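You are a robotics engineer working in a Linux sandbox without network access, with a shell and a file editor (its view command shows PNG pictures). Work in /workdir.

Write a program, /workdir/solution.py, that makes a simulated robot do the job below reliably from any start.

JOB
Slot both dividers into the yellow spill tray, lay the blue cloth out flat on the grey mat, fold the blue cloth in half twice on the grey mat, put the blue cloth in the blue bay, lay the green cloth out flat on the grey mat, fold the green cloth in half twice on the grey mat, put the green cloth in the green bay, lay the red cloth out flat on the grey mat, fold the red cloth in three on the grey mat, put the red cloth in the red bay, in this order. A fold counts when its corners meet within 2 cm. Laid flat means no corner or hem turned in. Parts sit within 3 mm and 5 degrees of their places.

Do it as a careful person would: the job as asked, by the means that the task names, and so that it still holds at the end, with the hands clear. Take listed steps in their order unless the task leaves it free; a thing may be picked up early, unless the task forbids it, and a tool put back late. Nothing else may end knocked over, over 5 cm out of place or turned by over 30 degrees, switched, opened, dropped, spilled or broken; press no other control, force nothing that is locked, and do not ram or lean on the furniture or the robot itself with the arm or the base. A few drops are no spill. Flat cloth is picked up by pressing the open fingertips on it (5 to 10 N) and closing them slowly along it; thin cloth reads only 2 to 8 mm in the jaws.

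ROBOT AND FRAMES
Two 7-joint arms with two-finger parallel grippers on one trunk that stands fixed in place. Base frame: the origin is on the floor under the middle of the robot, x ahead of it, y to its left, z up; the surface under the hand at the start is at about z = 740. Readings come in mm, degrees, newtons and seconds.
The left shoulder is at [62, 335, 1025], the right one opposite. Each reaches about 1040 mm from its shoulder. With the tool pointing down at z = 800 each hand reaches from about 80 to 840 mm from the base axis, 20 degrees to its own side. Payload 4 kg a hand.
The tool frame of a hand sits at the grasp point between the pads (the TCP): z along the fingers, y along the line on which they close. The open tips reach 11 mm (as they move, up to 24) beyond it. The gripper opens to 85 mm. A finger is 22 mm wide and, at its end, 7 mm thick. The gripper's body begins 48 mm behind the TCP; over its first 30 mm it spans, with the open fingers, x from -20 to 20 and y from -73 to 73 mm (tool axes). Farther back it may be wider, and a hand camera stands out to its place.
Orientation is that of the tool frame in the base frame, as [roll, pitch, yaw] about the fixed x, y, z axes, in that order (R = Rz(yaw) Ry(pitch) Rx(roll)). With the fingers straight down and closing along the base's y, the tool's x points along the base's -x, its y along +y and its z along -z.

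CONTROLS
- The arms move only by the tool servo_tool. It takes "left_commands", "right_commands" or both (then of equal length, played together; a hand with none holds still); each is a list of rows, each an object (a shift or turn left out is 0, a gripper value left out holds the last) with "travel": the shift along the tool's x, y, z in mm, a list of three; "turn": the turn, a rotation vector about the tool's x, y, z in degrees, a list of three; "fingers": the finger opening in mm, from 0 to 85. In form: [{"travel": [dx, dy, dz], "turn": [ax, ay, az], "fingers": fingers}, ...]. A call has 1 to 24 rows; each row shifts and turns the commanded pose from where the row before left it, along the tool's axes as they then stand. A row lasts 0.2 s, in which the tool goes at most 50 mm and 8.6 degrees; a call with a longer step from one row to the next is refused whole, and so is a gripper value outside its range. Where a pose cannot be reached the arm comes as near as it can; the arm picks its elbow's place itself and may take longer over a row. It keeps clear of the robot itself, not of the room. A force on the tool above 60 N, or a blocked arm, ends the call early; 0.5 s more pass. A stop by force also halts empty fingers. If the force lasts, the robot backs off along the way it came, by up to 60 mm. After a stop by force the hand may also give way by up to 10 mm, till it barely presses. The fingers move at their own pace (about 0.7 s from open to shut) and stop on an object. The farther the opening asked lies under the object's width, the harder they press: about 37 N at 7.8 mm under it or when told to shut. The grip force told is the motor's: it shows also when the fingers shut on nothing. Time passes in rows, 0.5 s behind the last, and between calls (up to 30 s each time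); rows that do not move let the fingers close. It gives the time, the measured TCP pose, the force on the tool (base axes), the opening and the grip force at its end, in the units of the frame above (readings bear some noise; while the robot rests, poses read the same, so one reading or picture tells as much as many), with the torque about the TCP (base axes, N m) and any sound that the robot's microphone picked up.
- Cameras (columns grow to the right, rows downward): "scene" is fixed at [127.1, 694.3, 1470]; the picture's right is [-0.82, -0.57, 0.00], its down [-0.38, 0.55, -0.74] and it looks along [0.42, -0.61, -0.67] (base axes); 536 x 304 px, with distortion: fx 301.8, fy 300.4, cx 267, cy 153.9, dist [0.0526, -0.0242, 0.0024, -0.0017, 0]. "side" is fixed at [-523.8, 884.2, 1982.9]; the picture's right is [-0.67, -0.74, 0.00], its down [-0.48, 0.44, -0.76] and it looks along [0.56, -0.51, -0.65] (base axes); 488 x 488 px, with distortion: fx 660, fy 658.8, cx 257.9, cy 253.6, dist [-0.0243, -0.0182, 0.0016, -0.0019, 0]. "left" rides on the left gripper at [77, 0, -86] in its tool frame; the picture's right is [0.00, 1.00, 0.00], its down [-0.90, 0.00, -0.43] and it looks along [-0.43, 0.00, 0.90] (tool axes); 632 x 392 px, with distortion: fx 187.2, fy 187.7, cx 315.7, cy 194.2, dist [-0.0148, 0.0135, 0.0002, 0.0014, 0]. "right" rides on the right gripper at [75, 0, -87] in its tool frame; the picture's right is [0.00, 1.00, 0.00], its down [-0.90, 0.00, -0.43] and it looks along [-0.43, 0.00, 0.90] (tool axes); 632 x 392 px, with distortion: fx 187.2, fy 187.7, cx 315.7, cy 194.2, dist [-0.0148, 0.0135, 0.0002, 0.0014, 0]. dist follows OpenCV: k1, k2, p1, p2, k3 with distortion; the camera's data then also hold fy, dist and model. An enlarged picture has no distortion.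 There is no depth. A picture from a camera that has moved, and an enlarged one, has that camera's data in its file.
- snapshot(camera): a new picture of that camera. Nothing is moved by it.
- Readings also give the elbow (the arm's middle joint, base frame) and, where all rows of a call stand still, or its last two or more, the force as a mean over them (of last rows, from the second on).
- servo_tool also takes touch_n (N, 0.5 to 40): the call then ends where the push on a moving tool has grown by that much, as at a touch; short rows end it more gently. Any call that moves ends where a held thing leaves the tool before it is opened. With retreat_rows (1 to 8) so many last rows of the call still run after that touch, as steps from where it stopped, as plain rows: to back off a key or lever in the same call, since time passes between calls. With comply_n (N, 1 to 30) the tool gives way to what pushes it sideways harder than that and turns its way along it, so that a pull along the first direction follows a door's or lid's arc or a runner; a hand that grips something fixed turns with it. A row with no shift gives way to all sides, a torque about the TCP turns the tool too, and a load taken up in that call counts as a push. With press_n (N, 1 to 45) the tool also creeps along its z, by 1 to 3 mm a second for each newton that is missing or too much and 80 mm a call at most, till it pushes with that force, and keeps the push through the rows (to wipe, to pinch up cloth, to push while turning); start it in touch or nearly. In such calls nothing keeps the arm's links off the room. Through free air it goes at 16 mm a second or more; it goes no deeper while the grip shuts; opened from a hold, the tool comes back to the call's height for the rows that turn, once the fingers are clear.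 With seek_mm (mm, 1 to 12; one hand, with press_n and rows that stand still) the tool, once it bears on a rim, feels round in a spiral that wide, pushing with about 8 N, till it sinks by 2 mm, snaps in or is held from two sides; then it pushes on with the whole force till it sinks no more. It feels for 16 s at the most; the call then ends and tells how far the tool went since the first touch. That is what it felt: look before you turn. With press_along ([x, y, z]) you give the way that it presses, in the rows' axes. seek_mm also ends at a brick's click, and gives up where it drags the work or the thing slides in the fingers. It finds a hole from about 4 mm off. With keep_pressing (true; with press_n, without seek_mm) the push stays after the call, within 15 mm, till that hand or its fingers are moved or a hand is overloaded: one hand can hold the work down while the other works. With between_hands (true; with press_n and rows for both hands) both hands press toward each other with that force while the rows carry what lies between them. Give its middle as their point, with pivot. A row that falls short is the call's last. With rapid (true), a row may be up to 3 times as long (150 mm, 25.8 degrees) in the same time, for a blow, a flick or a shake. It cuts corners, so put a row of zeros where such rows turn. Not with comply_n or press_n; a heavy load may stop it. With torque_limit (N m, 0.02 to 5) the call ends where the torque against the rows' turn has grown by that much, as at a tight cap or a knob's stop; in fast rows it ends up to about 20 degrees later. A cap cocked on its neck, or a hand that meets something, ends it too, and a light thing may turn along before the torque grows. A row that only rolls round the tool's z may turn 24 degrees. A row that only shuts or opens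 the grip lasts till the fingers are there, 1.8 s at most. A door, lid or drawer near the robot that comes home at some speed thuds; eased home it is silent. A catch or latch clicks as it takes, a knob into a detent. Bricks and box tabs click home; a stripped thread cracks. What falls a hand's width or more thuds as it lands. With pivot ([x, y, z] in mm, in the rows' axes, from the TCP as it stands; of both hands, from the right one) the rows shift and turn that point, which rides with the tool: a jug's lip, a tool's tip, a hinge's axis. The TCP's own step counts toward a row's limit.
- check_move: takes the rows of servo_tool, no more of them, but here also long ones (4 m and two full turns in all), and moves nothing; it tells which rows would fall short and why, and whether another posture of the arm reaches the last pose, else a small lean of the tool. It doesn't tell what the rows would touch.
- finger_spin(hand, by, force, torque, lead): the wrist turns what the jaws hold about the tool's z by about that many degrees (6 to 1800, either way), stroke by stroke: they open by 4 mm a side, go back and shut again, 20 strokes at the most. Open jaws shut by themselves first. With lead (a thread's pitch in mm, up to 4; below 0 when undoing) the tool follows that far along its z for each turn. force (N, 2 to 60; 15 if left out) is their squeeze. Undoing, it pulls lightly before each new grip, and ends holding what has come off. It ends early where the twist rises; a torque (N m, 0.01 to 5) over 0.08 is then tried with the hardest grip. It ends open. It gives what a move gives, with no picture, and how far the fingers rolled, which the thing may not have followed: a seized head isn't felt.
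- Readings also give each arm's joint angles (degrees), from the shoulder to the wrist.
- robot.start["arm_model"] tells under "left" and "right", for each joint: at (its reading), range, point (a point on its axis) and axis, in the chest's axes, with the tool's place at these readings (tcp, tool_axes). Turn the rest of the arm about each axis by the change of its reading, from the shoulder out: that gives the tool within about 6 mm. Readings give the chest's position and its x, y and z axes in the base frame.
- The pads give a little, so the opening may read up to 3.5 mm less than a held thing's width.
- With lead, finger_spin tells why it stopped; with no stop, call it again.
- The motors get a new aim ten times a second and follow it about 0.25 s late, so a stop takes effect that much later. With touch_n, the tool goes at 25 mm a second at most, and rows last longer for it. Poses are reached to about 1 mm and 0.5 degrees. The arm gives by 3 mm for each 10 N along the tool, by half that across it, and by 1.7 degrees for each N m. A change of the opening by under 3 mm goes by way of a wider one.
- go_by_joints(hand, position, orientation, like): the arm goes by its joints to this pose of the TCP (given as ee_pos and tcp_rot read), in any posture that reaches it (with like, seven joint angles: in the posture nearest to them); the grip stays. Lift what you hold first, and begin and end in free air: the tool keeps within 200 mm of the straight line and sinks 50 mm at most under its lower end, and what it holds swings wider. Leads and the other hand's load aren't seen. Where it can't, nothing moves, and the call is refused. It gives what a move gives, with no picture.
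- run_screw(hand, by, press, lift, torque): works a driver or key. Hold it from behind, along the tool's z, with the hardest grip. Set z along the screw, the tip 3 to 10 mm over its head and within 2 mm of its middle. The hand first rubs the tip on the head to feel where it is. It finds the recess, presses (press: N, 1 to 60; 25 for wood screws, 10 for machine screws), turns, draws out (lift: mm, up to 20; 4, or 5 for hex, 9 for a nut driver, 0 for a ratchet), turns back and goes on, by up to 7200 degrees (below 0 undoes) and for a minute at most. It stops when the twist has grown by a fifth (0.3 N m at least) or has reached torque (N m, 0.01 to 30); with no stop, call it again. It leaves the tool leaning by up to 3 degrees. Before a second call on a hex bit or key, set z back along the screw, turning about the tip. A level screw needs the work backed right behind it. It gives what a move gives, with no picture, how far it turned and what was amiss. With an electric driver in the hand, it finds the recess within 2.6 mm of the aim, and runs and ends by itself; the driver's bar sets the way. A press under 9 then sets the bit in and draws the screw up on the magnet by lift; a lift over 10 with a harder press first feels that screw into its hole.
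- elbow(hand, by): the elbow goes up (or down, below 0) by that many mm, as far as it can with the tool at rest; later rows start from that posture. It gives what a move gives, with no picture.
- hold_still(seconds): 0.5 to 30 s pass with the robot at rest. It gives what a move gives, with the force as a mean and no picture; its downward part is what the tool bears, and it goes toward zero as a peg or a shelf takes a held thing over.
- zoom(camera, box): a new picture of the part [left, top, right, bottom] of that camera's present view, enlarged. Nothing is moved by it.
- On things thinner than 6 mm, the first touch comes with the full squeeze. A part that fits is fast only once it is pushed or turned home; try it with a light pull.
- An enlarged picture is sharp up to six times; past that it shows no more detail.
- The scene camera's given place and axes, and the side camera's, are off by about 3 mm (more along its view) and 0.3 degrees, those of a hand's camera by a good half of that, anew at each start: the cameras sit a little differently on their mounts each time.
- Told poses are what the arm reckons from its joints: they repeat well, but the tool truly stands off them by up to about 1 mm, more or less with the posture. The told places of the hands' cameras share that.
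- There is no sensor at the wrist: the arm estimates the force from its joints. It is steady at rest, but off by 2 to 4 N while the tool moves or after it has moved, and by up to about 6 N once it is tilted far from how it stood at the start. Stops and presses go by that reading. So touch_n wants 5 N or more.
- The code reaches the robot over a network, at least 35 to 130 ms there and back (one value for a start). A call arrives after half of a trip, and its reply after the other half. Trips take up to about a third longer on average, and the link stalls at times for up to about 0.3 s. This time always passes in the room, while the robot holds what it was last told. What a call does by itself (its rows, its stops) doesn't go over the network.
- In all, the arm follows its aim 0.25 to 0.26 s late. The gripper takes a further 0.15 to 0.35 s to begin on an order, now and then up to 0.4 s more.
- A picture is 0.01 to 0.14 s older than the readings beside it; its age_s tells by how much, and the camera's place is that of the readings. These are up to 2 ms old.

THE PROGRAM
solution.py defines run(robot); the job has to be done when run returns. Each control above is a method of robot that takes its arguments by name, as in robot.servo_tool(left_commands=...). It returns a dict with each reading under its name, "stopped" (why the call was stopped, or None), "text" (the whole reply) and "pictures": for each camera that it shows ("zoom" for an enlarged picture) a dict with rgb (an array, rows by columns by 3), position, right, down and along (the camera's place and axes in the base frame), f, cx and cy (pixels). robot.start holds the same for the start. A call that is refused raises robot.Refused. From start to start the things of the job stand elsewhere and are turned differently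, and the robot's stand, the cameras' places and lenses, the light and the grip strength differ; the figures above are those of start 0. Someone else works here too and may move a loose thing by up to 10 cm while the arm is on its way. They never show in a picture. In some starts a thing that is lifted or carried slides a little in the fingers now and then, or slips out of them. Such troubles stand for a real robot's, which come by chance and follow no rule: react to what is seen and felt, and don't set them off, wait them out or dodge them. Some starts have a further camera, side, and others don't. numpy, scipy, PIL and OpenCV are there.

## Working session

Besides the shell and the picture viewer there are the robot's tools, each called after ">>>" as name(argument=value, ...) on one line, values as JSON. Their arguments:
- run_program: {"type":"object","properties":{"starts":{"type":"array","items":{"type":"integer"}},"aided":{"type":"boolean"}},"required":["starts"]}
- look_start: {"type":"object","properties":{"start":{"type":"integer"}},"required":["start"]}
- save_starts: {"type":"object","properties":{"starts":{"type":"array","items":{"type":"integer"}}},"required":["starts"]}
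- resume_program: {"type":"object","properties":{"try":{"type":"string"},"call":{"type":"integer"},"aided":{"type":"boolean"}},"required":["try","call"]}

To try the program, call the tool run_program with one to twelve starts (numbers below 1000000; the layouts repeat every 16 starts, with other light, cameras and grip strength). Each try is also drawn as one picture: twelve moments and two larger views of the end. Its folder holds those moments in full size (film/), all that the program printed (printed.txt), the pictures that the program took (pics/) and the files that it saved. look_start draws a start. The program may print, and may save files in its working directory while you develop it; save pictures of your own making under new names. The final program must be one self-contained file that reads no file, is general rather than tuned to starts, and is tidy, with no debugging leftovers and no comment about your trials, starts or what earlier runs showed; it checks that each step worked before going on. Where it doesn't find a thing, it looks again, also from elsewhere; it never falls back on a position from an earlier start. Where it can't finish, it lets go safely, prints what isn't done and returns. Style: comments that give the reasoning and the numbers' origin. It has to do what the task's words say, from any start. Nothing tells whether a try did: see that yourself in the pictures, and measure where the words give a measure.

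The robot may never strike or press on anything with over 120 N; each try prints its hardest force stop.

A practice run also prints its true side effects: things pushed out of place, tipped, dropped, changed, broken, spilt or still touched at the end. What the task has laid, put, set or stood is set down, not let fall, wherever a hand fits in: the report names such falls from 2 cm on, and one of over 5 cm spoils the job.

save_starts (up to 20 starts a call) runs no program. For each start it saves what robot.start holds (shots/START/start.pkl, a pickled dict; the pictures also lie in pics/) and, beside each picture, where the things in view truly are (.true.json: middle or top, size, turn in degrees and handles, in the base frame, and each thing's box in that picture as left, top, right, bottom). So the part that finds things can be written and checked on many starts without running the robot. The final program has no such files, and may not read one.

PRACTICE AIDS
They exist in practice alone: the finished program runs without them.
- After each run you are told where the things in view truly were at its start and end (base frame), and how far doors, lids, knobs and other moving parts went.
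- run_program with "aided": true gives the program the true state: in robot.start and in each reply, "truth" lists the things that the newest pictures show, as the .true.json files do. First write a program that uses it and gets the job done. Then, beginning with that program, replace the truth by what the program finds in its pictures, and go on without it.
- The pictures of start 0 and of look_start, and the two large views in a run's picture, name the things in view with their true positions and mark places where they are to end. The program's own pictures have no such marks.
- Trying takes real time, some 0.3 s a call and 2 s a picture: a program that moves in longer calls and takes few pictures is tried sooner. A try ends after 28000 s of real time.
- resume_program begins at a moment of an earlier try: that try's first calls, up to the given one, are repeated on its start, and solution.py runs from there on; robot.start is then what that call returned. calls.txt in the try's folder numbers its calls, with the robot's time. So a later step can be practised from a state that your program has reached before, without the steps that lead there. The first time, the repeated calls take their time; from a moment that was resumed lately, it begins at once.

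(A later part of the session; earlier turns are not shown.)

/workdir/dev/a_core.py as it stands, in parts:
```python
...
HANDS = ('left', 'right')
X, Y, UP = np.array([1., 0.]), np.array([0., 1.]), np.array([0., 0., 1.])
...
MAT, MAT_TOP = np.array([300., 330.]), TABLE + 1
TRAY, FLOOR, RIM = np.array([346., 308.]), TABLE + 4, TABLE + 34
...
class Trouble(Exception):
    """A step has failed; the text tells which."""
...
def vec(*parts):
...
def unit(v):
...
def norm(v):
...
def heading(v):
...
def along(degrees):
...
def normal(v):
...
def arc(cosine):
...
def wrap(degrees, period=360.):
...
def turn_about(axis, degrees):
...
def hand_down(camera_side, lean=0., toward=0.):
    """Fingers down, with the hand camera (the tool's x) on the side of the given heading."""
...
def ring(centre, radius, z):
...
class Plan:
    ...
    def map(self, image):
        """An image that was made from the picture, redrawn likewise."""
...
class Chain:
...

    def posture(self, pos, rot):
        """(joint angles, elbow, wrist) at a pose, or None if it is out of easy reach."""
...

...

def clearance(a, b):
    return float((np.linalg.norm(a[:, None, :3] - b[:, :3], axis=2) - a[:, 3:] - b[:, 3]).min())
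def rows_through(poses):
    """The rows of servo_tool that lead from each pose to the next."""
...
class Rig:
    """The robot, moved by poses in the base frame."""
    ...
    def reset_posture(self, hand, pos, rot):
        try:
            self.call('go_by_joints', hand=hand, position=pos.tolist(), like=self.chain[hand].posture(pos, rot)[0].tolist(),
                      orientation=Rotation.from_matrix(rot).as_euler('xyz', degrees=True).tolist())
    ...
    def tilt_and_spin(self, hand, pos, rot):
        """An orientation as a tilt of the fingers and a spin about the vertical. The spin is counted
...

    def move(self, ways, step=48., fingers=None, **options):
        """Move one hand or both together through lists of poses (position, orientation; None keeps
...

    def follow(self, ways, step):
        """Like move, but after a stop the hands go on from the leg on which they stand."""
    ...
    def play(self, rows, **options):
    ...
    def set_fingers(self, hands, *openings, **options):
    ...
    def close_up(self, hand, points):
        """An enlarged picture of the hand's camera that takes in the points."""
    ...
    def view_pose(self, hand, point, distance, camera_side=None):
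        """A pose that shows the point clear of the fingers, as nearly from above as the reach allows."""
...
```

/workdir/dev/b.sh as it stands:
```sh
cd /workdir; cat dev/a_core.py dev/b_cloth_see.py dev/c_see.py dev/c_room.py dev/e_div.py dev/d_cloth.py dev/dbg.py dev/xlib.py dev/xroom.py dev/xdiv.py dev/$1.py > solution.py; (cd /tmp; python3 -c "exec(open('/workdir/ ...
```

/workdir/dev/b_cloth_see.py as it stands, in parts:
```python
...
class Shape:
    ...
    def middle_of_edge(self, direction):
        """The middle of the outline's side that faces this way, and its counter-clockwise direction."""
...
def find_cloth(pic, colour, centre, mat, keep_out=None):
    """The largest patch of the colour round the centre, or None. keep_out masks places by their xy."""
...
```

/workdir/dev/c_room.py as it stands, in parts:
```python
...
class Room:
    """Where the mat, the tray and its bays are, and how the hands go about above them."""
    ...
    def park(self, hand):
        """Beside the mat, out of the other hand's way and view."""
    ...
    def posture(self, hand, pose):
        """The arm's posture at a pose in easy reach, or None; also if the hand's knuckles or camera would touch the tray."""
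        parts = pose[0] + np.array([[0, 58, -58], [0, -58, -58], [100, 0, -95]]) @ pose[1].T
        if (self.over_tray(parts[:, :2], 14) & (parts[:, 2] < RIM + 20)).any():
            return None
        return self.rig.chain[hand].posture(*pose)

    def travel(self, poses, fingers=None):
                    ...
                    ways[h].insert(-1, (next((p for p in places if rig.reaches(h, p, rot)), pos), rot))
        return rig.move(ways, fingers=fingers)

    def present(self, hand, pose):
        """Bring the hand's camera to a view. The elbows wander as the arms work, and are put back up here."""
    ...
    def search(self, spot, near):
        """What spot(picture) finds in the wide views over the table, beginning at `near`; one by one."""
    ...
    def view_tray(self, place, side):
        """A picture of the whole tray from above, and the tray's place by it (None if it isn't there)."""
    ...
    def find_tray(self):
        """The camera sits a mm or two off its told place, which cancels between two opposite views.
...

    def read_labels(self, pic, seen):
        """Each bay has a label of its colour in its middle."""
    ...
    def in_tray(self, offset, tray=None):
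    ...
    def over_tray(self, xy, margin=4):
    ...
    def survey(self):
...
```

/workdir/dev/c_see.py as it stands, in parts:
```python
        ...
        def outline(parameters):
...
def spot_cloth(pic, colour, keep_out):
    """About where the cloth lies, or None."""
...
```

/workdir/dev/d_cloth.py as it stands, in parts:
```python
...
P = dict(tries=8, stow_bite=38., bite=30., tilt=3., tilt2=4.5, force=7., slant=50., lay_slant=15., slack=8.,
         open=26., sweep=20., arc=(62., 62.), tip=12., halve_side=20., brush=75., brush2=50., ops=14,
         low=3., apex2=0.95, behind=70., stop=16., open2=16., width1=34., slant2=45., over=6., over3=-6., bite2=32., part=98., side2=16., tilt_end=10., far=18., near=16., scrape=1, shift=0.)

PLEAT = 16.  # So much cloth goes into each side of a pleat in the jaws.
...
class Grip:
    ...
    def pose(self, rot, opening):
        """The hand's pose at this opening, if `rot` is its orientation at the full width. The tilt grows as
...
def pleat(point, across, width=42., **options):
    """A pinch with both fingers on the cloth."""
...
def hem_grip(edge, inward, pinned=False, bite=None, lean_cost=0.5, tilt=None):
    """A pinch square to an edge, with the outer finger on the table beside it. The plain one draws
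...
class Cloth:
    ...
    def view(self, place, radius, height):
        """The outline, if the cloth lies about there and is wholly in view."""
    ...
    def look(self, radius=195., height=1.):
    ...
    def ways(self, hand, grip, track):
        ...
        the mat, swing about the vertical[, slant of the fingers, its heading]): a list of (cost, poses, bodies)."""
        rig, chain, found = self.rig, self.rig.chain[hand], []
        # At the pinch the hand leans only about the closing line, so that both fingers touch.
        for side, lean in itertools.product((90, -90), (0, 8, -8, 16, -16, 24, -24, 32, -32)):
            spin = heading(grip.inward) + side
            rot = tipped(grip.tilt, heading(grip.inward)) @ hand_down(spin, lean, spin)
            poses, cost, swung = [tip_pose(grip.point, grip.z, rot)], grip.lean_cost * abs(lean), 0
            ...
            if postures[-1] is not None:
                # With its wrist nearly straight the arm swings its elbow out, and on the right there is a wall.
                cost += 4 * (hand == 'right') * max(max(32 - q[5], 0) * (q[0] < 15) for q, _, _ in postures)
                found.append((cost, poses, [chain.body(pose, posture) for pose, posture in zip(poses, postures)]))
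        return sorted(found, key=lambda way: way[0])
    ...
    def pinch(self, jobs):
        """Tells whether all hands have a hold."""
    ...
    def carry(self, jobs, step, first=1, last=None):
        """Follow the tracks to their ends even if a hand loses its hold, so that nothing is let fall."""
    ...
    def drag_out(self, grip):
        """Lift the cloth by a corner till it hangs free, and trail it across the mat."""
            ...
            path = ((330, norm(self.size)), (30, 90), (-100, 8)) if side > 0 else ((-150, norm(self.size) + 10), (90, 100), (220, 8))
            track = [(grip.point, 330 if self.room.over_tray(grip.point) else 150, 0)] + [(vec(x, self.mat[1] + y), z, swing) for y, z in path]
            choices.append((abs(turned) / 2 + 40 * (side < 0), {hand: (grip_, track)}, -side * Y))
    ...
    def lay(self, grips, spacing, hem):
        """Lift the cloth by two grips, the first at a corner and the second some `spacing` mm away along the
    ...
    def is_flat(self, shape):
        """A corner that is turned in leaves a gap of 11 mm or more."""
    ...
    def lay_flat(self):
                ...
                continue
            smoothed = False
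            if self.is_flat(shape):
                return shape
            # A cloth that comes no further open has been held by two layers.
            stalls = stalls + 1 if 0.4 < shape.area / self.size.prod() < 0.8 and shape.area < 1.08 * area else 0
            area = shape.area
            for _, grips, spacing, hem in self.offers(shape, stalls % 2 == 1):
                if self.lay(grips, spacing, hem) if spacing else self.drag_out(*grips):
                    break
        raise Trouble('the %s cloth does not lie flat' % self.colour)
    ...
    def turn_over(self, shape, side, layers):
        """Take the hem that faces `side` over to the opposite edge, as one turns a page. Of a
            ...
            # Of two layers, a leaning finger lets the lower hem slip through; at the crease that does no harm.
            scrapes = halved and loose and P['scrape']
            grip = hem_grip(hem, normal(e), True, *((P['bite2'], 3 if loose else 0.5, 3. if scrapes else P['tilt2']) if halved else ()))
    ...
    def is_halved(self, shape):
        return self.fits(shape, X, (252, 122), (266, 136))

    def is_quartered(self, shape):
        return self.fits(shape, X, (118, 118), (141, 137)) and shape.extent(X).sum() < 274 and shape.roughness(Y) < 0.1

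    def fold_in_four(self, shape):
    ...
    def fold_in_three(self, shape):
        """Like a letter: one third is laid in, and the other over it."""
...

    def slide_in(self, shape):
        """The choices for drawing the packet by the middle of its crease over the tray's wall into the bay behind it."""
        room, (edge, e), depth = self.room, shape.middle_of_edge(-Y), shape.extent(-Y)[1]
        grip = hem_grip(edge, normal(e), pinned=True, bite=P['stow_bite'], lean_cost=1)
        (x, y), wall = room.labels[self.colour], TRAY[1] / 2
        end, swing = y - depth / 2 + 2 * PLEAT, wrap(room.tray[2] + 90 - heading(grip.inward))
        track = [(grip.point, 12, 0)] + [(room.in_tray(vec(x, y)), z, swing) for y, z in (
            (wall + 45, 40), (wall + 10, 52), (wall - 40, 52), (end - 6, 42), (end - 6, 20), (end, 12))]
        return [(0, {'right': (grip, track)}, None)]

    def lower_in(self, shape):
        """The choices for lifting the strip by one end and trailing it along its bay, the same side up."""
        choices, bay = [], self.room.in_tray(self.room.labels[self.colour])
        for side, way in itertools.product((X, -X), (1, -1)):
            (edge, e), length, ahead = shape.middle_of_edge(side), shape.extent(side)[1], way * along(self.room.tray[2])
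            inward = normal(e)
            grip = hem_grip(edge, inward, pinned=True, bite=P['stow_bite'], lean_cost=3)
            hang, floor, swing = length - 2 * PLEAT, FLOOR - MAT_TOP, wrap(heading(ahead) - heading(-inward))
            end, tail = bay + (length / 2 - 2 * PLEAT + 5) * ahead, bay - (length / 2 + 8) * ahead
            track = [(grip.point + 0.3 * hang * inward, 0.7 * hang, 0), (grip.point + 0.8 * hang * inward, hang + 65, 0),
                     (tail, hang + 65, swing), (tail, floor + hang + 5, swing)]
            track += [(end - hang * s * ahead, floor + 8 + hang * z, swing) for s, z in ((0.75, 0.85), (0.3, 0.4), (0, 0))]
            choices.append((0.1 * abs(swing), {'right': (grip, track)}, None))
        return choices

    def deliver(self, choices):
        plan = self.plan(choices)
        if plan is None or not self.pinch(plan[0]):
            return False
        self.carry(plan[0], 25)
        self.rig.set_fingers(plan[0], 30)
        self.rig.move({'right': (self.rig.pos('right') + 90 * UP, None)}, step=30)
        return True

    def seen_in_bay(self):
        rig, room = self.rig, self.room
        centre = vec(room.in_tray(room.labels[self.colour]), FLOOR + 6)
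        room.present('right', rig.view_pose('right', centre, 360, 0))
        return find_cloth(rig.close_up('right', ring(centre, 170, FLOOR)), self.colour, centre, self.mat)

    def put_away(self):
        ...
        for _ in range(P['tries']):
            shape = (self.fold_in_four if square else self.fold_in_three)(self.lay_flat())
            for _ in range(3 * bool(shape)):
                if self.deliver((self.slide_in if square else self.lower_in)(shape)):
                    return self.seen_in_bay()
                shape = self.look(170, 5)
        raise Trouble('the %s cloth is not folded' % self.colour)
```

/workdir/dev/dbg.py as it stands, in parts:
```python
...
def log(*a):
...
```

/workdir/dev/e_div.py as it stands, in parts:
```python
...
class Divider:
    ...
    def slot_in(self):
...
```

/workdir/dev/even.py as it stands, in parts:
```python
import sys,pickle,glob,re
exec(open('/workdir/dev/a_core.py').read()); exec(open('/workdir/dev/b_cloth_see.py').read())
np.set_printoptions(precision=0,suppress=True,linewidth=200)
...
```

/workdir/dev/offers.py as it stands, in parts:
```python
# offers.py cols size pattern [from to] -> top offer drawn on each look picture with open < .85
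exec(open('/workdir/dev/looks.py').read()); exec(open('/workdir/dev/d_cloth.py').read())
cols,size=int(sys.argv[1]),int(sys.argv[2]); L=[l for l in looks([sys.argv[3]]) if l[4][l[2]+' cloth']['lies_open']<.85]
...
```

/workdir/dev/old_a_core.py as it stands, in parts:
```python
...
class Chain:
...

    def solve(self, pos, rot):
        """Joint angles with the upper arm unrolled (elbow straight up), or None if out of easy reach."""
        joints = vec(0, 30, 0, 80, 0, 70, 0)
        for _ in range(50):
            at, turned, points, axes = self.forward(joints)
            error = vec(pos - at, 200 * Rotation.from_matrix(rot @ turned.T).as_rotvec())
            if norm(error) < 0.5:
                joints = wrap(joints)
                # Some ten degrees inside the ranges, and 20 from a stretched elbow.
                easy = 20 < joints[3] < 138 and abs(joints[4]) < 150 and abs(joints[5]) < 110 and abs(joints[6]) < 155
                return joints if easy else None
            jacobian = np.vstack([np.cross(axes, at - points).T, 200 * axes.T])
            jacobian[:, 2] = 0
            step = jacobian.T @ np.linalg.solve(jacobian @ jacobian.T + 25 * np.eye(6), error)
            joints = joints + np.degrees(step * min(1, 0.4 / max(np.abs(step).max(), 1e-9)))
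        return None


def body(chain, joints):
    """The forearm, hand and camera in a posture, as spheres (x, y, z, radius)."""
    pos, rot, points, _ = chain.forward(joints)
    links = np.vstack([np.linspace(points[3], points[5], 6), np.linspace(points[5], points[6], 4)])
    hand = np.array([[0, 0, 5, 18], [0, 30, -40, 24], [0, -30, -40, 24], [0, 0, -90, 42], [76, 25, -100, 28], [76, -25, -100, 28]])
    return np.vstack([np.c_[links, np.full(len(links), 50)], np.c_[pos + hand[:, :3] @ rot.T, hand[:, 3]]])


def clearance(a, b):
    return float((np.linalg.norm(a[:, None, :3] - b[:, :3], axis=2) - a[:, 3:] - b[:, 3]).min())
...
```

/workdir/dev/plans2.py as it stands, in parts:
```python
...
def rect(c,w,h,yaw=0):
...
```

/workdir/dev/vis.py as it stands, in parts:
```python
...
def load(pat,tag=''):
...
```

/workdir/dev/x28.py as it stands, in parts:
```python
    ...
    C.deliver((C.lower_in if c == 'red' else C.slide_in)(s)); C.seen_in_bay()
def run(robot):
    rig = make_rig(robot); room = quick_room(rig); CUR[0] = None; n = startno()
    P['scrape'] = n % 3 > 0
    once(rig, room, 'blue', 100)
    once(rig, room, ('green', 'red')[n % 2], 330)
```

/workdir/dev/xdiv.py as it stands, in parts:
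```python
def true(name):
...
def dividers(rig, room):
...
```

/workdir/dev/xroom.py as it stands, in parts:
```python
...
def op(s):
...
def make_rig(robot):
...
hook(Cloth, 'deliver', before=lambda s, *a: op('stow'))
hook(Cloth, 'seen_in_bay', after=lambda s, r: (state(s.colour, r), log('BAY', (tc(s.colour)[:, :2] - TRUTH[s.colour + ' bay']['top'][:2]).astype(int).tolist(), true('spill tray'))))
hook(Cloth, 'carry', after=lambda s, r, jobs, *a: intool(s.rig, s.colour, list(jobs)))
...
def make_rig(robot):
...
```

```bash
cd /workdir; cat > dev/bay.py <<'EOF'
import sys,re,json,numpy as np
for d in sys.argv[1:]:
    t=open(d+'/log.txt').read()
    for m in re.finditer(r'#(\d+) zoom right \S+\n *\d+ STATE (\S+) (\S+) .*(\[\[.*\]\])\n *\d+ SEEN (\d+) (\[.*?\]) (\[.*?\]).*EXT (\[.*?\])\n *\d+ BAY (\[\[.*\]\])',t):
        K=np.array(json.loads(m.group(4)),float); D=np.sort(np.linalg.norm(K[:,None,:2]-K[:,:2],axis=2)[np.triu_indices(4,1)]).round().astype(int)
        e=np.array(re.sub(r'[\[\]]','',m.group(8)).split(),float)
        print(d[5:],m.group(1),m.group(2),'top',m.group(3),'d',D[:2] if D[-1]>200 else D[-1],'ext',e,'fill %.2f'%(int(m.group(5))/e.prod()),'miss',m.group(7),m.group(9).replace(' ',''))
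EOF
python3 dev/bay.py runs/04[78]_*; cat dev/plans3.py dev/plans2.py dev/smoke.py
```

```text
047_start11 87 0.26 top 770.0 d 26 ext [127. 134.] fill 0.91 miss [4. 1. 1. 8.] [[62,29],[49,51],[56,45],[56,42]]
047_start4 80 0.27 top 765.0 d 24 ext [129. 130.] fill 0.93 miss [1. 1. 2. 7.] [[232,53],[232,53],[235,29],[236,34]]
047_start5 64 0.27 top 766.0 d 23 ext [130. 129.] fill 0.92 miss [1. 1. 2. 5.] [[228,53],[228,37],[231,31],[225,53]]
048_start12 59 0.23 top 777.0 d 15 ext [124. 128.] fill 0.90 miss [1. 1. 4. 5.] [[62,38],[56,52],[57,50],[59,47]]
048_start13 92 0.24 top 776.0 d 21 ext [123. 127.] fill 0.94 miss [1. 1. 2. 5.] [[69,46],[50,43],[65,48],[70,37]]
048_start13 182 0.33 top 775.0 d [70 96] ext [115. 263.] fill 0.76 miss [12. 16.  2.  1.] [[126,-29],[126,41],[-112,73],[-118,-23]]
048_start14 85 0.24 top 765.0 d 19 ext [133. 128.] fill 0.89 miss [5. 2. 1. 8.] [[55,55],[52,49],[62,40],[63,38]]
048_start14 187 0.25 top 768.0 d 8 ext [130. 134.] fill 0.90 miss [8. 0. 3. 6.] [[62,56],[59,61],[58,55],[55,54]]
048_start15 60 0.25 top 773.0 d 26 ext [141. 133.] fill 0.81 miss [0. 1. 9. 3.] [[76,47],[79,36],[73,61],[66,46]]
048_start15 176 0.34 top 773.0 d [77 85] ext [131. 264.] fill 0.68 miss [10.  2.  2.  6.] [[123,47],[112,-29],[-123,-65],[-122,20]]
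048_start16 74 0.26 top 767.0 d 14 ext [133. 125.] fill 0.90 miss [ 4.  1.  1. 10.] [[56,52],[56,47],[57,54],[52,60]]
048_start16 178 0.26 top 766.0 d 20 ext [134. 127.] fill 0.91 miss [3. 1. 1. 5.] [[55,48],[44,53],[50,67],[55,54]]
048_start17 63 0.25 top 770.0 d 28 ext [138. 134.] fill 0.85 miss [ 1.  3. 12.  3.] [[76,36],[67,63],[68,49],[60,59]]
048_start18 62 0.25 top 783.0 d 138 ext [131. 130.] fill 0.85 miss [0. 4. 9. 4.] [[72,27],[54,48],[-55,-26],[66,26]]
048_start19 61 0.27 top 769.0 d 25 ext [137. 127.] fill 0.92 miss [1. 1. 4. 2.] [[73,38],[74,63],[73,56],[68,42]]
048_start19 168 0.31 top 779.0 d [52 90] ext [108. 264.] fill 0.79 miss [4. 3. 3. 1.] [[-122,39],[-111,-50],[132,-24],[117,26]]
048_start20 75 0.25 top 776.0 d 18 ext [130. 136.] fill 0.84 miss [ 3.  3.  8. 14.] [[71,38],[76,45],[82,39],[65,45]]
048_start21 62 0.26 top 777.0 d 26 ext [132. 129.] fill 0.89 miss [3. 2. 3. 5.] [[69,31],[73,55],[71,52],[65,30]]
048_start21 149 0.34 top 773.0 d [70 83] ext [101. 254.] fill 0.91 miss [4. 0. 1. 1.] [[-130,-61],[-135,22],[104,31],[120,-37]]
048_start22 61 0.54 top 784.0 d [ 93 144] ext [238. 185.] fill 0.76 miss [43. 43.  3. 13.] [[-65,118],[89,113],[73,-30],[-20,-21]]
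048_start22 141 0.25 top 771.0 d 16 ext [128. 128.] fill 0.92 miss [1. 1. 1. 5.] [[54,60],[50,46],[53,62],[57,48]]
048_start23 67 0.26 top 766.0 d 12 ext [131. 127.] fill 0.92 miss [0. 2. 0. 6.] [[62,47],[57,57],[60,51],[58,45]]
048_start23 169 0.34 top 776.0 d [65 81] ext [110. 258.] fill 0.82 miss [6. 5. 5. 6.] [[-121,-57],[-130,24],[123,43],[114,-21]]
exec(open('/workdir/dev/plans2.py').read().split('seen=set()')[0])
r=R(); r.start=pickle.load(open('/workdir/shots/0/start.pkl','rb')); rig=Rig(r)
room=Room(rig); room.mat=vec(425,60); room.tray=vec(room.mat+(30,-350),0)
print(rig.chain['left'].shoulder, rig.chain['left'].lengths)
def plan(self,choices):
    for cost,jobs,order in choices[1:]:
        print(order); W=[self.ways(h,*jobs[h]) for h in jobs]
        res=[]
        for a,b in itertools.product(*W):
            cl=list(map(clearance,a[2],b[2])); k=int(np.argmin(cl))
            D=np.linalg.norm(a[2][k][:,None,:3]-b[2][k][:,:3],axis=2)-a[2][k][:,3:]-b[2][k][:,3]
            res.append((round(a[0]+b[0]),[round(arc(-w[1][0][1][2,2])*np.sign(w[1][0][1][0,2])) for w in (a,b)],[int(np.sign(w[1][0][1][0,0])) for w in (a,b)],np.array(cl),np.unravel_index(D.argmin(),D.shape)))
        for x in sorted([x for x in res if x[3].min()>-30],key=lambda x:x[0])[:5]: print(x[:4],int(x[4][0]),int(x[4][1]))
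Cloth.plan=plan
for ox,y in eval(sys.argv[1]):
    print('----',ox,y); Cloth(rig,room,'blue').turn_over(rect(vec(ox-65,y),130,260),-Y,4)
import pickle,sys,time
src=''.join(open('/workdir/dev/%s.py'%n).read() for n in 'a_core b_cloth_see c_see c_room e_div d_cloth'.split())
exec(src); np.set_printoptions(precision=0,suppress=True,linewidth=200)
import json,glob
class R: pass
def rect(c,w,h,yaw=0):
    s=Shape.__new__(Shape); Rm=turn_about(UP,yaw)[:2,:2]
    s.quad=c+np.array([[-w,-h],[w,-h],[w,h],[-w,h]])/2@Rm.T; s.outline=resample(s.quad,1.); s.area=w*h; return s
seen=set()
for n in range(16):
    r=R(); r.start=pickle.load(open('/workdir/shots/%d/start.pkl'%n,'rb')); rig=Rig(r)
    T={t['name']:t for f in glob.glob('/workdir/shots/%d/pics/*.true.json'%n) for t in json.load(open(f))['things']}
    room=Room(rig); room.mat=vec(T['grey mat']['top'][:2]); room.tray=vec(room.mat+(30,-350),0)
    if tuple(room.mat) in seen: continue
    seen.add(tuple(room.mat))
    room.labels={'blue':vec(-85,67),'green':vec(85,67),'red':vec(0,-83)}
    out=[]
    def pinch(self,jobs,*a):
        L=lambda r:round(arc(-r[2,2]))
        out.append(' '.join('%s%s'%(h[0].upper(),[L(p[1]) for p in poses]) for h,(g,poses) in jobs.items()).replace(', ',','))
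        if len(sys.argv)>1:
            for h,(g,poses) in jobs.items(): print(h,[(p+24*r[:,2]-vec(room.mat,741)).round().astype(int).tolist() for p,r in poses])
        return True
    Rig.move=Rig.set_fingers=lambda *a,**k:None; Cloth.pinch=pinch; Cloth.iron=Cloth.carry=Cloth.withdraw=Cloth.set_down=lambda *a:None
    print(room.mat); m=room.mat
    def pinch(self,jobs,*a):
        L=lambda r:round(arc(-r[2,2]))
        out.append(' '.join('%s%2d/%2d'%(h[0].upper(),L(poses[0][1]),round(np.degrees(np.arcsin(-poses[5][1][1,2])))) for h,(g,poses) in jobs.items())); return True
    Cloth.pinch=pinch
    for dy in (-25,0,25):
        line=[]
        for ox in (440,470,500,530,560,585,610):
            if ox>m[0]+140 or ox<m[0]-10: line.append(' '*13); continue
            out.clear(); C=Cloth(rig,room,'blue'); C.turn_over(rect(vec(ox-65,m[1]+dy),130,260),-Y,4); line.append(out[0] if out else 'none'.ljust(13))
        print('  dy',str(dy).rjust(3),' | '.join(line))
# runs the moves on a kinematic stand-in, with made-up outlines
import sys,os; sys.path.insert(0,'/workdir/dev')
from fake import *
os.makedirs('/tmp/fake_start1',exist_ok=True); os.chdir('/tmp/fake_start1')
exec(open('/workdir/solution.py').read())
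def rect(c,w,h,yaw=0):
    s=Shape.__new__(Shape); Rm=turn_about(UP,yaw)[:2,:2]
    s.quad=c+np.array([[-w,-h],[w,-h],[w,h],[-w,h]])/2@Rm.T; s.outline=resample(s.quad,1.); s.area=w*h; s.centre=c; return s
for n in (0,3,4,10):
    f=Fake(n,glob.glob('/workdir/runs/046_start3/p0[45]*.pkl')[:1]); rig=make_rig(f); room=quick_room(rig); CUR[0]=None; m=room.mat
    C=Cloth(rig,room,'blue'); s=rect(m,260,260); s.outline=s.outline[np.linalg.norm(s.outline-s.quad[2],axis=1)>14]
    C.smooth_corner(s,s.quad[2]); h=rect(vec(405,np.clip(50,m[1]-24,m[1]+24)),130,260)
    print(m,C.turn_over(h,-Y,4),[C.deliver(getattr(C,k)(rect(h.centre+65*Y,130,130))) for k in ('slide_in','hang_in') if hasattr(C,k)])
    R=Cloth(rig,room,'red'); print(R.turn_over(rect(m+30*Y,260,206),-Y,3),R.deliver(R.lower_in(rect(m+80*Y,260,103))))
```

```bash
cd /workdir; cp dev/d_cloth.py dev/old12_d_cloth.py; cp dev/a_core.py dev/old12_a_core.py; cp dev/c_room.py dev/old12_c_room.py; python3 - <<'EOF'
import re
def sub(f, a, b, n=1):
    t=open(f).read(); assert t.count(a)>=1, (f,a); open(f,'w').write(t.replace(a,b) if n==0 else t.replace(a,b,n))
A='dev/a_core.py'
t=open(A).read(); i=t.index("    def posture(self, pos, rot):"); j=t.index("def clearance(a, b):")
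t=t[:i]+'''    def solve(self, pos, rot):
        """The joint angles, the elbow and the wrist at a pose."""
        upper, fore, hand = self.lengths
        wrist = pos - hand * rot[:, 2]
        span = wrist - self.shoulder
        bend = arc((span @ span - upper ** 2 - fore ** 2) / (2 * upper * fore))
        lift = heading((span[2], norm(span[:2]))) - heading(upper * X + fore * along(bend))
        (x, y), (c, s) = along(heading(span)), along(lift + bend)
        rest = np.array([[c * x, c * y, -s], [-y, x, 0], [s * x, s * y, c]]) @ rot * (-1, -1, 1)
        joints = self.senses * (heading(span), lift, 0, bend, heading(rest[:, 2]), arc(rest[2, 2]), heading((-rest[2, 0], rest[2, 1])))
        return joints, self.shoulder + upper * along(lift)[[1, 1, 0]] * (x, y, 1), wrist

    def posture(self, pos, rot):
        """The joint angles at a pose, or None if it is out of easy reach."""
        joints = self.solve(pos, rot)[0]
        # Some ten degrees inside the ranges, and clear of a straight elbow or wrist, where the arm swings about.
        return joints if 20 < joints[3] < 138 and abs(joints[4]) < 120 and 16 < joints[5] < 110 and abs(joints[6]) < 166 else None

    def body(self, pose):
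        """The arm, hand and camera, as spheres (x, y, z, radius)."""
        (pos, rot), (_, elbow, wrist) = pose, self.solve(*pose)
        links = np.vstack([np.linspace(self.shoulder, elbow, 8), np.linspace(elbow, wrist, 8), np.linspace(wrist, pos - 142 * rot[:, 2], 4)])
        hand = np.array([[0, 0, 5, 18], [0, 30, -40, 24], [0, -30, -40, 24], [0, 0, -90, 42], [76, 25, -100, 28], [76, -25, -100, 28]])
        return np.vstack([np.c_[links, [42] * 8 + [50] * 12], np.c_[pos + hand[:, :3] @ rot.T, hand[:, 3]]])


'''+t[j:]
i=t.index("    def move(self, ways"); j=t.index("    def follow(self")
t=t[:i]+'''    def tracks(self, ways, step):
        """The hands' poses row by row, as they go together through lists of poses (position,
        orientation; None keeps it), at most `step` mm a row."""
        ways = {h: w if isinstance(w, list) else [w] for h, w in ways.items()}
        states = {h: [vec(self.pos(h), self.tilt_and_spin(h, self.pos(h), self.rot(h)))] for h in ways}
        for k in range(max(len(w) for w in ways.values())):
            goals, count = {}, 1
            for h, way in ways.items():
                pos, rot = way[min(k, len(way) - 1)]
                last = states[h][-1]
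                goals[h] = vec(last[:3] if pos is None else pos,
                               last[3:] if rot is None else self.tilt_and_spin(h, last[:3] if pos is None else pos, rot))
                change = goals[h] - last
                # A row may turn 8.6 degrees.
                turn = np.hypot(np.degrees(norm(change[3:6])), change[6])
                count = max(count, int(np.ceil(norm(change[:3]) / step - 1e-6)), int(np.ceil(turn / 8.)))
            for h in ways:
                states[h] += list(np.linspace(states[h][-1], goals[h], count + 1)[1:])
        return {h: [(s[:3], Rotation.from_rotvec(s[3:6]).as_matrix() @ hand_down(s[6])) for s in states[h]] for h in ways}

    def crowding(self, ways):
        """How much and how long the two arms come within 15 mm of each other on these ways."""
        tracks = self.tracks(ways, 30.)
        return sum(max(15 - clearance(*pair), 0) ** 2 for pair in zip(*(map(self.chain[h].body, tracks[h]) for h in HANDS)))

    def move(self, ways, step=48., fingers=None, **options):
        """Move one hand or both along their tracks. Returns why the move was stopped, or None."""
        rows = {h: rows_through(track) for h, track in self.tracks(ways, step).items()}
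        for h in rows:
            opening = fingers.get(h) if isinstance(fingers, dict) else fingers
            if opening is not None:
                rows[h][0]['fingers'] = float(opening)
        return self.play(rows, **options)

'''+t[j:]
t=t.replace("like=self.chain[hand].posture(pos, rot)[0].tolist()","like=self.chain[hand].solve(pos, rot)[0].tolist()")
open(A,'w').write(t)

R='dev/c_room.py'
sub(R,'''        """The arm's posture at a pose in easy reach, or None; also if the hand's knuckles or camera would touch the tray."""
        parts = pose[0] + np.array([[0, 58, -58], [0, -58, -58], [100, 0, -95]]) @ pose[1].T
        if (self.over_tray(parts[:, :2], 14) & (parts[:, 2] < RIM + 20)).any():
            return None
        return self.rig.chain[hand].posture(*pose)
''','''        """The joint angles at a pose in easy reach, or None; also if the hand's knuckles or camera would touch the tray."""
        joints = self.rig.chain[hand].posture(*pose)
        # With its wrist nearly straight an arm swings its elbow out, and on the right there is a wall.
        if joints is None or (hand == 'right' and joints[5] < 27):
            return None
        parts = pose[0] + np.array([[0, 58, -58], [0, -58, -58], [100, 0, -95]]) @ pose[1].T
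        return None if (self.over_tray(parts[:, :2], 14) & (parts[:, 2] < RIM + 20)).any() else joints
''')
sub(R,'''        return rig.move(ways, fingers=fingers)
''','''        # Where they would meet on the way, one waits for the other, or both go by their parking places.
        orders = [ways] + [dict(ways, **{h: [(None, None)] * len(ways[h]) + ways[h]}) for h in HANDS[::-1]]
        orders.append({h: [*ways[h][:-1][:1], self.park(h), *ways[h][-2:]] for h in HANDS})
        return rig.move(min(enumerate(orders), key=lambda order: rig.crowding(order[1]) + 60 * order[0])[1], fingers=fingers)
''')
sub(R,'''    def read_labels(self''','''    def check_tray(self):
        """One view, good to 3 mm, tells whether the tray has been moved."""
        place = self.view_tray(self.tray, 0)[1]
        if place is None or norm((place - self.tray)[:2]) > 7 or abs(place[2] - self.tray[2]) > 2:
            self.find_tray()

    def read_labels(self''')

D='dev/d_cloth.py'
sub(D,"over=6.,","over=-2., stow=1,")
sub(D,'''                # With its wrist nearly straight the arm swings its elbow out, and on the right there is a wall.
                cost += 4 * (hand == 'right') * max(max(32 - q[5], 0) * (q[0] < 15) for q, _, _ in postures)
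                found.append((cost, poses, [chain.body(pose, posture) for pose, posture in zip(poses, postures)]))''',
'''                # The right arm is to keep its wrist well bent where its elbow is near the wall.
                cost += 4 * (hand == 'right') * max(max(33 - q[5], 0) * (q[0] < 15) for q in postures)
                found.append((cost, poses, [chain.body(pose) for pose in poses]))''')
sub(D,'''        rig, chain, found = self.rig, self.rig.chain[hand], []
''','''        rig, chain, found = self.rig, self.rig.chain[hand], []
        fingers = grip.first + (grip.width / 2 + 7) * np.outer((1, -1), grip.inward)
        if grip.z == MAT_TOP and self.room.over_tray(fingers, 14).any():
            return found
''')
sub(D,"(252, 122), (266, 136)","(252, 122), (268, 136)")
sub(D,"(118, 118), (141, 137)) and shape.extent(X).sum() < 274","(118, 118), (137, 136)) and shape.extent(X).sum() < 269")
sub(D,"scrapes = halved and loose and P['scrape']","scrapes = halved and loose")
t=open(D).read(); i=t.index("    def slide_in(self, shape):")
t=t[:i]+'''    def slide_in(self, shape):
        """The choices for drawing the folded cloth by the crease on its right side over the tray's wall into its bay."""
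        room, (edge, e), (length, depth) = self.room, shape.middle_of_edge(-Y), shape.extent(-Y)
        (x, y), wall, jobs = room.labels[self.colour], TRAY[1] / 2, []
        end, swing = y - depth / 2 + 2 * PLEAT, wrap(room.tray[2] - heading(e))
        # The rim is 33 mm above the mat, the dividers 43; the long one lies 16 mm beyond the tray's middle.
        way = [(wall + 45, 40), (wall + 10, 52), (wall - 40, 52)] if y > 0 else [(wall + 45, 45), (wall + 10, 60), (-50, 60)]
        for aside in (0,) if length < 200 or P['stow'] == 1 else (-65, 65):
            grip = hem_grip(edge + aside * e, normal(e), pinned=True, bite=P['stow_bite'], lean_cost=1)
            jobs.append((grip, [(grip.point, 12, 0)] + [(room.in_tray(vec(x + aside, y)), z, swing, 20 * (aside < 0 and y < 0), -90)
                                                        for y, z in way + [(end - 6, 42), (end - 6, 20), (end, 12)]]))
        return [(0, dict(zip(HANDS[-len(jobs):], jobs)), None)]

    def deliver(self, choices):
        plan = self.plan(choices)
        if plan is None or not self.pinch(plan[0]):
            return False
        self.carry(plan[0], 25)
        self.rig.set_fingers(plan[0], 30)
        self.rig.move({h: (self.rig.pos(h) + 90 * UP, None) for h in plan[0]}, step=30)
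        return True

    def seen_in_tray(self, place, radius):
        rig, centre = self.rig, vec(place, FLOOR + 6)
        self.room.present('right', rig.view_pose('right', centre, 360, 0))
        return find_cloth(rig.close_up('right', ring(centre, radius, FLOOR)), self.colour, centre, self.mat)

    def is_stowed(self, shape):
        """Whether it lies within its bay, and no layer has slid out."""
        square, bay = self.size[0] == self.size[1], self.room.in_tray(self.room.labels[self.colour])
        half, least, most = ((82, 83), (116, 116), (137, 137)) if square else ((169, 66), (244, 88), (272, 116))
        inside = np.abs((shape.outline - bay) @ turn_about(UP, self.room.tray[2])[:2, :2]) < vec(half) + 3
        extent = shape.extent(Y)
        return inside.all() and (extent > least).all() and (extent < most).all() and shape.area > 0.86 * extent.prod()

    def fetch(self, shape):
        """Take the cloth out of the tray, by a place near its outline where the fingers are clear of walls and dividers."""
        points = (shape.outline + 30 * shape.inward)[::10]
        x, y = ((points - self.room.tray[:2]) @ turn_about(UP, self.room.tray[2])[:2, :2]).T
        free = np.min([TRAY[0] / 2 - abs(x), TRAY[1] / 2 - abs(y), abs(y + 16), np.where(y > -16, abs(x), 99)], axis=0)
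        merit = np.minimum(free, 45) + 0.1 * np.linalg.norm(points - shape.centre, axis=1)
        merit -= [30 * sum(norm(point - p) < 15 for p in self.missed) for point in points]
        for point in points[np.argsort(-merit)[:5]]:
            if self.drag_out(pleat(point, unit(shape.centre - point), z=FLOOR + 8)):
                return

    def put_away(self):
        room, square = self.room, self.size[0] == self.size[1]
        for _ in range(P['tries']):
            shape = self.lay_flat()
            room.check_tray()
            shape = (self.fold_in_four if square else self.fold_in_three)(shape)
            for _ in range(3 * bool(shape)):
                if self.deliver(self.slide_in(shape)):
                    shape = self.seen_in_tray(room.in_tray(room.labels[self.colour]), 130 if square else 170)
                    if shape and self.is_stowed(shape):
                        return
                    self.place = None
                    break
                shape = self.look(170, 5)
        raise Trouble('the %s cloth is not folded and put away' % self.colour)
'''
open(D,'w').write(t)
EOF
grep -n "def look" -A10 dev/d_cloth.py; cat dev/fake.py
```

```text
76:    def look(self, radius=195., height=1.):
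77-        known = [] if self.place is None else [self.place]
78-        spots = self.room.search(lambda pic: spot_cloth(pic, self.colour, self.room.over_tray), self.mat + vec(150, 230))
79-        for place in itertools.chain(known, spots):
80-            shape = self.view(place, radius, height)
81-            if shape is not None:
82-                return shape
83-        raise Trouble('the %s cloth is not to be seen' % self.colour)
84-
85-    # -- planning and doing one move of the cloth
86-
# kinematic stand-in for catching crashes: replays stored pictures
import pickle,sys,os,glob,numpy as np
from scipy.spatial.transform import Rotation as Ro
class Refused(Exception): pass
class Fake:
    Refused=Refused
    def __init__(s,n,pics):
        s.start=pickle.load(open(f'/workdir/shots/{n}/start.pkl','rb')); s.pics=[pickle.load(open(p,'rb')) for p in pics]; s.k=0
        s.start['truth']=s.pics[0]['truth']+[t for f in glob.glob(f'/workdir/shots/{n}/pics/*.true.json') for t in __import__('json').load(open(f))['things']]
        s.r={k:v for k,v in s.start.items() if k not in('pictures','truth')}; s.r['text']=''
    def servo_tool(s,left_commands=None,right_commands=None,**k):
        s.r=dict(s.r)
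        for h,rows in(('left',left_commands),('right',right_commands)):
            if not rows: continue
            assert len(rows)<=24
            p=np.array(s.r[h+'_ee_pos']);R=Ro.from_euler('xyz',s.r[h+'_tcp_rot'],degrees=True)
            for w in rows:
                t=np.array(w.get('travel',[0,0,0.]));u=np.array(w.get('turn',[0,0,0.]))
                assert np.linalg.norm(t)<=50 and np.linalg.norm(u)<=8.6,(t,u)
                p=p+R.apply(t);R=R*Ro.from_rotvec(u,degrees=True)
                if 'fingers' in w: s.r[h+'_finger_gap']=max(w['fingers'],2)
            s.r[h+'_ee_pos']=p.tolist();s.r[h+'_tcp_rot']=R.as_euler('xyz',degrees=True).tolist()
        return s.r
    def go_by_joints(s,hand,position,orientation,like):
        s.r=dict(s.r);s.r[hand+'_ee_pos']=position;s.r[hand+'_tcp_rot']=orientation;s.r[hand+'_joint angles']=like;return s.r
    def zoom(s,camera,box):
        D=s.pics[min(s.k,len(s.pics)-1)];s.k+=1
        return dict(s.r,pictures={'zoom':D['pic']},truth=D['truth'])
    def snapshot(s,camera): return dict(s.r,pictures={camera:s.start['pictures'][camera]})
if __name__=='__main__':
    os.chdir('/tmp'); os.makedirs('fake_start1',exist_ok=True); os.chdir('fake_start1')
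    G={}; exec(open('/workdir/solution.py').read(),G); G['run'](Fake(int(sys.argv[1]),['/workdir/'+p for p in sys.argv[2:]]))
```

```bash
cd /workdir; python3 - <<'EOF'
def sub(f, a, b, n=1):
    t=open(f).read(); assert t.count(a)>=1, (f,a); open(f,'w').write(t.replace(a,b) if n==0 else t.replace(a,b,n))
D='dev/d_cloth.py'
sub('dev/c_room.py',"self.view_tray(self.tray, 0)[1]","self.view_tray(self.tray, -90)[1]")
sub(D,'''        known = [] if self.place is None else [self.place]
        spots = self.room.search(lambda pic: spot_cloth(pic, self.colour, self.room.over_tray), self.mat + vec(150, 230))
        for place in itertools.chain(known, spots):
            shape = self.view(place, radius, height)
            if shape is not None:
                return shape
        raise''','''        """The outline of the cloth on the table. From the tray it is fetched there first."""
        room = self.room
        for _ in range(6):
            if self.place is None or not room.over_tray(self.place):
                spots = room.search(lambda pic: spot_cloth(pic, self.colour, room.over_tray), self.mat + vec(150, 230))
                for place in itertools.chain([] if self.place is None else [self.place], spots):
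                    shape = self.view(place, radius, height)
                    if shape is not None:
                        return shape
            shape = self.seen_in_tray(room.tray[:2], 200)
            self.place = shape and room.tray[:2]
            if shape:
                self.fetch(shape)
        raise''')
sub(D,'''            shape = self.lay_flat()
            room.check_tray()
            shape = (self.fold_in_four if square else self.fold_in_three)(shape)
            for _ in range(3 * bool(shape)):
                if self.deliver(self.slide_in(shape)):
                    shape = self.seen_in_tray(room.in_tray(room.labels[self.colour]), 130 if square else 170)
                    if shape and self.is_stowed(shape):
                        return
                    self.place = None
                    break
''','''            shape = (self.fold_in_four if square else self.fold_in_three)(self.lay_flat())
            for _ in range(3 * bool(shape)):
                room.check_tray()
                if self.deliver(self.slide_in(shape)):
                    self.place = room.in_tray(room.labels[self.colour])
                    shape = self.seen_in_tray(self.place, 130 if square else 170)
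                    if shape and self.is_stowed(shape):
                        return
                    break
''')
sub(D,"track = [(grip.point, 330 if self.room.over_tray(grip.point) else 150, 0)]","track = [(grip.point, 350 if self.room.over_tray(grip.point) else 150, 0)]")
sub(D,'''            smoothed = False
            if self.is_flat(shape):
                return shape
''','''            smoothed = False
            if self.is_flat(shape):
                return shape
            # What lies on the tray is not in the outline.
            if self.room.over_tray(shape.outline, 8).any():
                far = np.linalg.norm(shape.outline - self.room.tray[:2], axis=1).argmax()
                if self.drag_out(pleat(shape.outline[far] + 25 * shape.inward[far], shape.inward[far])):
                    continue
''')
X='dev/xroom.py'
sub(X,"hook(Cloth, 'seen_in_bay', after=lambda s, r: (","hook(Cloth, 'is_stowed', after=lambda s, r, sh: log('STOWED', r))\nhook(Cloth, 'fetch', before=lambda s, sh: op('fetch'))\nhook(Room, 'check_tray', after=lambda s, r: log('CHECKTRAY', s.tray))\nhook(Cloth, 'seen_in_tray', after=lambda s, r, *a: (")
open('dev/x29.py','w').write('''def run(robot):
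    rig = make_rig(robot); room = Room(rig); CUR[0] = None; n = startno()
    P['stow'] = 1 + n % 2
    try:
        op('survey'); room.survey()
        for d in dividers(rig, room): d.slot_in()
        log('DIV DONE')
    except Trouble as e: log('DIV TROUBLE', e); print(e); return
    LIMIT[0] = 520
    for c in ('red', 'blue'):
        if rig.reply['time_s'] > 420: break
        op('begin ' + c); C = Cloth(rig, room, c); CUR[0] = c
        try: C.put_away()
        except Trouble as e: log('!! TROUBLE', e); print(e); break
''')
open('dev/plans4.py','w').write('''exec(open('/workdir/dev/plans2.py').read().split('seen=set()')[0])
seen=set(); out=[]
L=lambda r:round(arc(-r[2,2]))
def pinch(self,jobs,*a):
    out.append(' '.join('%s%s q%d'%(h[0].upper(),[L(p[1]) for p in poses],min(rig.chain[h].solve(*p)[0][5] for p in poses)) for h,(g,poses) in jobs.items()).replace(', ',',')); return True
Rig.move=Rig.set_fingers=lambda *a,**k:None; Cloth.pinch=pinch; Cloth.iron=Cloth.carry=Cloth.withdraw=Cloth.set_down=lambda *a:None
def tr(name,f):
    out.clear(); t=time.time(); f(); print('  ',name,out[0] if out else 'NONE','%.1fs'%(time.time()-t) if time.time()-t>.7 else '')
for n in range(16):
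    r=R(); r.start=pickle.load(open('/workdir/shots/%d/start.pkl'%n,'rb')); rig=Rig(r)
    T={t['name']:t for f in glob.glob('/workdir/shots/%d/pics/*.true.json'%n) for t in json.load(open(f))['things']}
    room=Room(rig); room.mat=m=vec(T['grey mat']['top'][:2]); room.tray=vec(room.mat+(30,-350),0)
    if tuple(m) in seen: continue
    seen.add(tuple(m)); print(m,n)
    room.labels={'blue':vec(-85,67),'green':vec(85,67),'red':vec(0,-83)}
    what=sys.argv[1]
    for c in ('blue','green'):
        C=Cloth(rig,room,c); C.look=lambda *a: rect(C.place-10*X*0,130,260); C.is_halved=lambda s:False; C.open_out=lambda *a:None
        in_line=room.in_tray(room.labels[c])[0]+65; best=vec(np.clip(in_line,470,530 if m[1]>0 else 470),50); e=np.clip(best,m-(5,24),m+(130,24))
        if '1' in what: tr(c+' F1',lambda:C.fold_in_four(rect(m,260,260)))
        if '2' in what: tr(c+' F2',lambda:C.turn_over(rect(e-65*X,130,260),-Y,4))
        if 's' in what: tr(c+' stow',lambda:C.deliver(C.slide_in(rect(e-65*X+65*Y,130,130))))
    C=Cloth(rig,room,'red'); C.look=lambda *a: rect(m,10,10)
    if 'r' in what:
        tr('R1',lambda:C.fold_in_three(rect(m,260,300))); a=C.ahead
        cr=m+(150*Y if a[1]>0 else -85*Y)
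        tr('R2',lambda:C.turn_over(rect(cr-103*a,260,206),-a,3))
        for P['stow'] in (1,2): tr('stow',lambda:C.deliver(C.slide_in(rect(cr-52*a,260,104))))
    if 'l' in what:
        for c,w,h in (('blue',260,260),('red',260,300)):
            C=Cloth(rig,room,c); s=rect(m,w,h)
            for k in range(4):
                a,b=s.quad[k],s.quad[(k+1)%4]; e=unit(b-a)
                tr('lay '+c,lambda:C.lay([hem_grip(p,normal(e)) for p in (a+15*e,b-15*e)],norm(b-a)-30,round(norm(b-a))))
''')
EOF
python3 dev/plans4.py 2r | cut -c1-170
```

```text
[425.  60.] 0
   blue F2 L[9,9,9,16,36,32,8,9,9,9,9,9,9,9] q16 R[32,32,32,28,21,17,17,17,17,17,22,32,32,28] q82 
   green F2 L[24,24,24,24,32,33,10,24,24,24,24,24,24,24] q17 R[24,24,24,13,9,9,9,9,9,9,10,20,20,20] q75 
   R1 R[0,0,24,16,8,0,0,30,30] q36 L[0,0,0,0,0,0,0,30,30] q18 
   R2 L[9,9,9,17,43,43,14,9,9,9,9,9,9,9] q24 R[3,3,3,15,42,42,42,42,42,42,12,3,3,3] q43 
   stow R[9,9,9,9,9,9,9,9] q42 
   stow L[9,9,9,9,19,19,19,19] q27 R[3,3,3,3,3,3,3,3] q37 
[475.  10.] 1
   blue F2 L[17,17,17,13,30,31,3,17,17,12,12,12,12,12] q19 R[32,32,32,28,20,17,17,17,17,17,22,32,32,28] q84 
   green F2 L[24,24,24,24,32,32,10,24,24,24,24,24,24,24] q18 R[24,24,24,20,18,8,8,8,8,8,13,24,24,20] q79 
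   R1 R[0,0,0,0,0,0,0,30,30] q28 L[0,0,8,8,0,0,0,30,30] q46 
   R2 R[3,3,3,15,36,36,12,3,3,3,3,3,3,3] q27 L[3,3,3,15,42,42,42,42,42,42,12,3,3,3] q48 
   stow R[3,3,3,3,3,3,3,3] q37 
   stow L[9,9,9,9,19,27,27,27] q22 R[9,9,9,9,9,9,9,9] q58 
[475. -40.] 2
   blue F2 L[32,32,32,34,26,26,19,32,32,32,32,32,32,32] q17 R[24,24,24,28,24,24,24,24,24,24,20,24,24,24] q67 
   green F2 L[32,32,32,34,26,26,19,32,32,32,32,32,32,32] q17 R[24,24,24,28,24,24,24,24,24,24,20,24,24,24] q67 
   R1 R[0,0,16,8,0,0,0,30,30] q44 L[8,8,8,8,8,8,8,31,31] q23 
   R2 L[3,3,3,15,42,42,12,3,3,3,3,3,3,3] q24 R[3,3,3,15,42,42,42,42,42,42,12,3,3,3] q49 
   stow R[3,3,3,3,3,3,3,3] q34 
   stow L[16,16,16,16,31,39,39,39] q34 R[3,3,3,3,3,3,3,3] q41 
[375. 110.] 4
   blue F2 L[17,17,17,13,27,28,4,17,13,12,12,12,12,12] q16 R[24,24,24,21,19,19,19,19,19,19,15,24,24,21] q72 
   green F2 R[32,22,32,34,50,50,34,32,32,32,32,32,32,32] q27 L[9,9,9,17,43,43,43,43,43,43,14,9,9,9] q23 
   R1 R[0,0,24,16,8,0,0,30,30] q31 L[8,8,8,8,8,8,8,31,31] q20 
   R2 R[32,32,32,35,38,32,34,32,32,32,32,32,32,32] q27 L[3,3,3,15,42,42,42,42,42,42,12,3,3,3] q31 
   stow R[9,9,9,9,9,9,9,9] q35 
   stow L[3,3,3,3,17,17,17,17] q26 R[9,9,9,9,9,9,9,9] q43 
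[475.  60.] 7
   blue F2 L[17,17,17,13,31,31,3,17,17,12,12,12,12,12] q17 R[32,32,32,21,17,17,17,17,17,17,18,28,28,28] q81 
   green F2 L[24,24,24,24,32,33,10,24,24,24,24,24,24,24] q17 R[24,24,24,13,9,9,9,9,9,9,10,20,20,20] q75 
   R1 R[0,8,24,24,8,0,0,30,30] q42 L[0,0,0,0,0,0,0,30,30] q23 
   R2 L[3,3,3,15,42,42,12,3,3,3,3,3,3,3] q17 R[9,9,9,17,43,43,43,43,43,43,14,9,9,9] q38 
   stow R[3,3,3,3,3,3,3,3] q35 
   stow L[9,9,9,9,19,19,19,19] q30 R[9,9,9,9,9,9,9,9] q57 
[425. 110.] 9
   blue F2 L[17,17,17,13,27,28,4,17,13,12,12,12,12,12] q16 R[24,24,24,21,19,19,19,19,19,19,15,24,24,21] q72 
   green F2 L[17,17,17,13,37,38,9,17,23,11,11,11,11,11] q16 R[24,24,24,13,14,14,14,14,14,14,11,20,20,20] q74 
   R1 R[0,8,24,24,16,0,0,30,30] q35 L[8,8,8,8,8,8,8,31,31] q26 
   R2 R[32,32,32,35,33,33,34,32,32,32,32,32,32,32] q28 L[3,3,3,15,42,42,42,42,42,42,12,3,3,3] q37 
   stow R[9,9,9,9,9,9,9,9] q41 
   stow L[9,9,9,9,19,19,19,19] q22 R[3,3,3,3,3,3,3,3] q36 
[425.  10.] 10
   blue F2 L[32,32,32,27,19,19,12,32,32,22,22,22,22,22] q16 R[24,24,24,20,15,15,15,15,15,15,20,24,24,24] q69 
   green F2 L[24,24,24,24,32,32,10,24,24,24,24,24,24,24] q18 R[24,24,24,20,18,8,8,8,8,8,13,24,24,20] q79 
   R1 R[8,8,8,8,8,8,8,31,31] q34 L[8,8,6,6,8,8,8,31,31] q52 
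   R2 R[9,9,9,17,35,35,14,9,9,9,9,9,9,9] q33 L[3,3,3,15,42,42,42,42,42,42,12,3,3,3] q42 
   stow R[3,3,3,3,3,3,3,3] q31 
   stow L[9,9,9,9,19,27,27,27] q18 R[3,3,3,3,3,3,3,3] q38 
[425. -40.] 11
   blue F2 L[32,32,32,34,26,26,19,32,32,32,32,32,32,32] q17 R[24,24,24,28,24,24,24,24,24,24,20,24,24,24] q67 
   green F2 L[32,32,32,34,26,26,19,32,32,32,32,32,32,32] q17 R[24,24,24,28,24,24,24,24,24,24,20,24,24,24] q67 
   R1 R[8,8,8,8,8,8,8,31,31] q30 L[8,8,12,6,8,8,8,31,31] q51 
   R2 R[9,9,9,17,43,43,14,9,9,9,9,9,9,9] q29 L[3,3,3,15,42,42,42,42,42,42,12,3,3,3] q43 
   stow R[3,3,3,3,3,3,3,3] q33 
   stow L[9,9,9,9,27,35,35,35] q24 R[3,3,3,3,3,3,3,3] q41 
```

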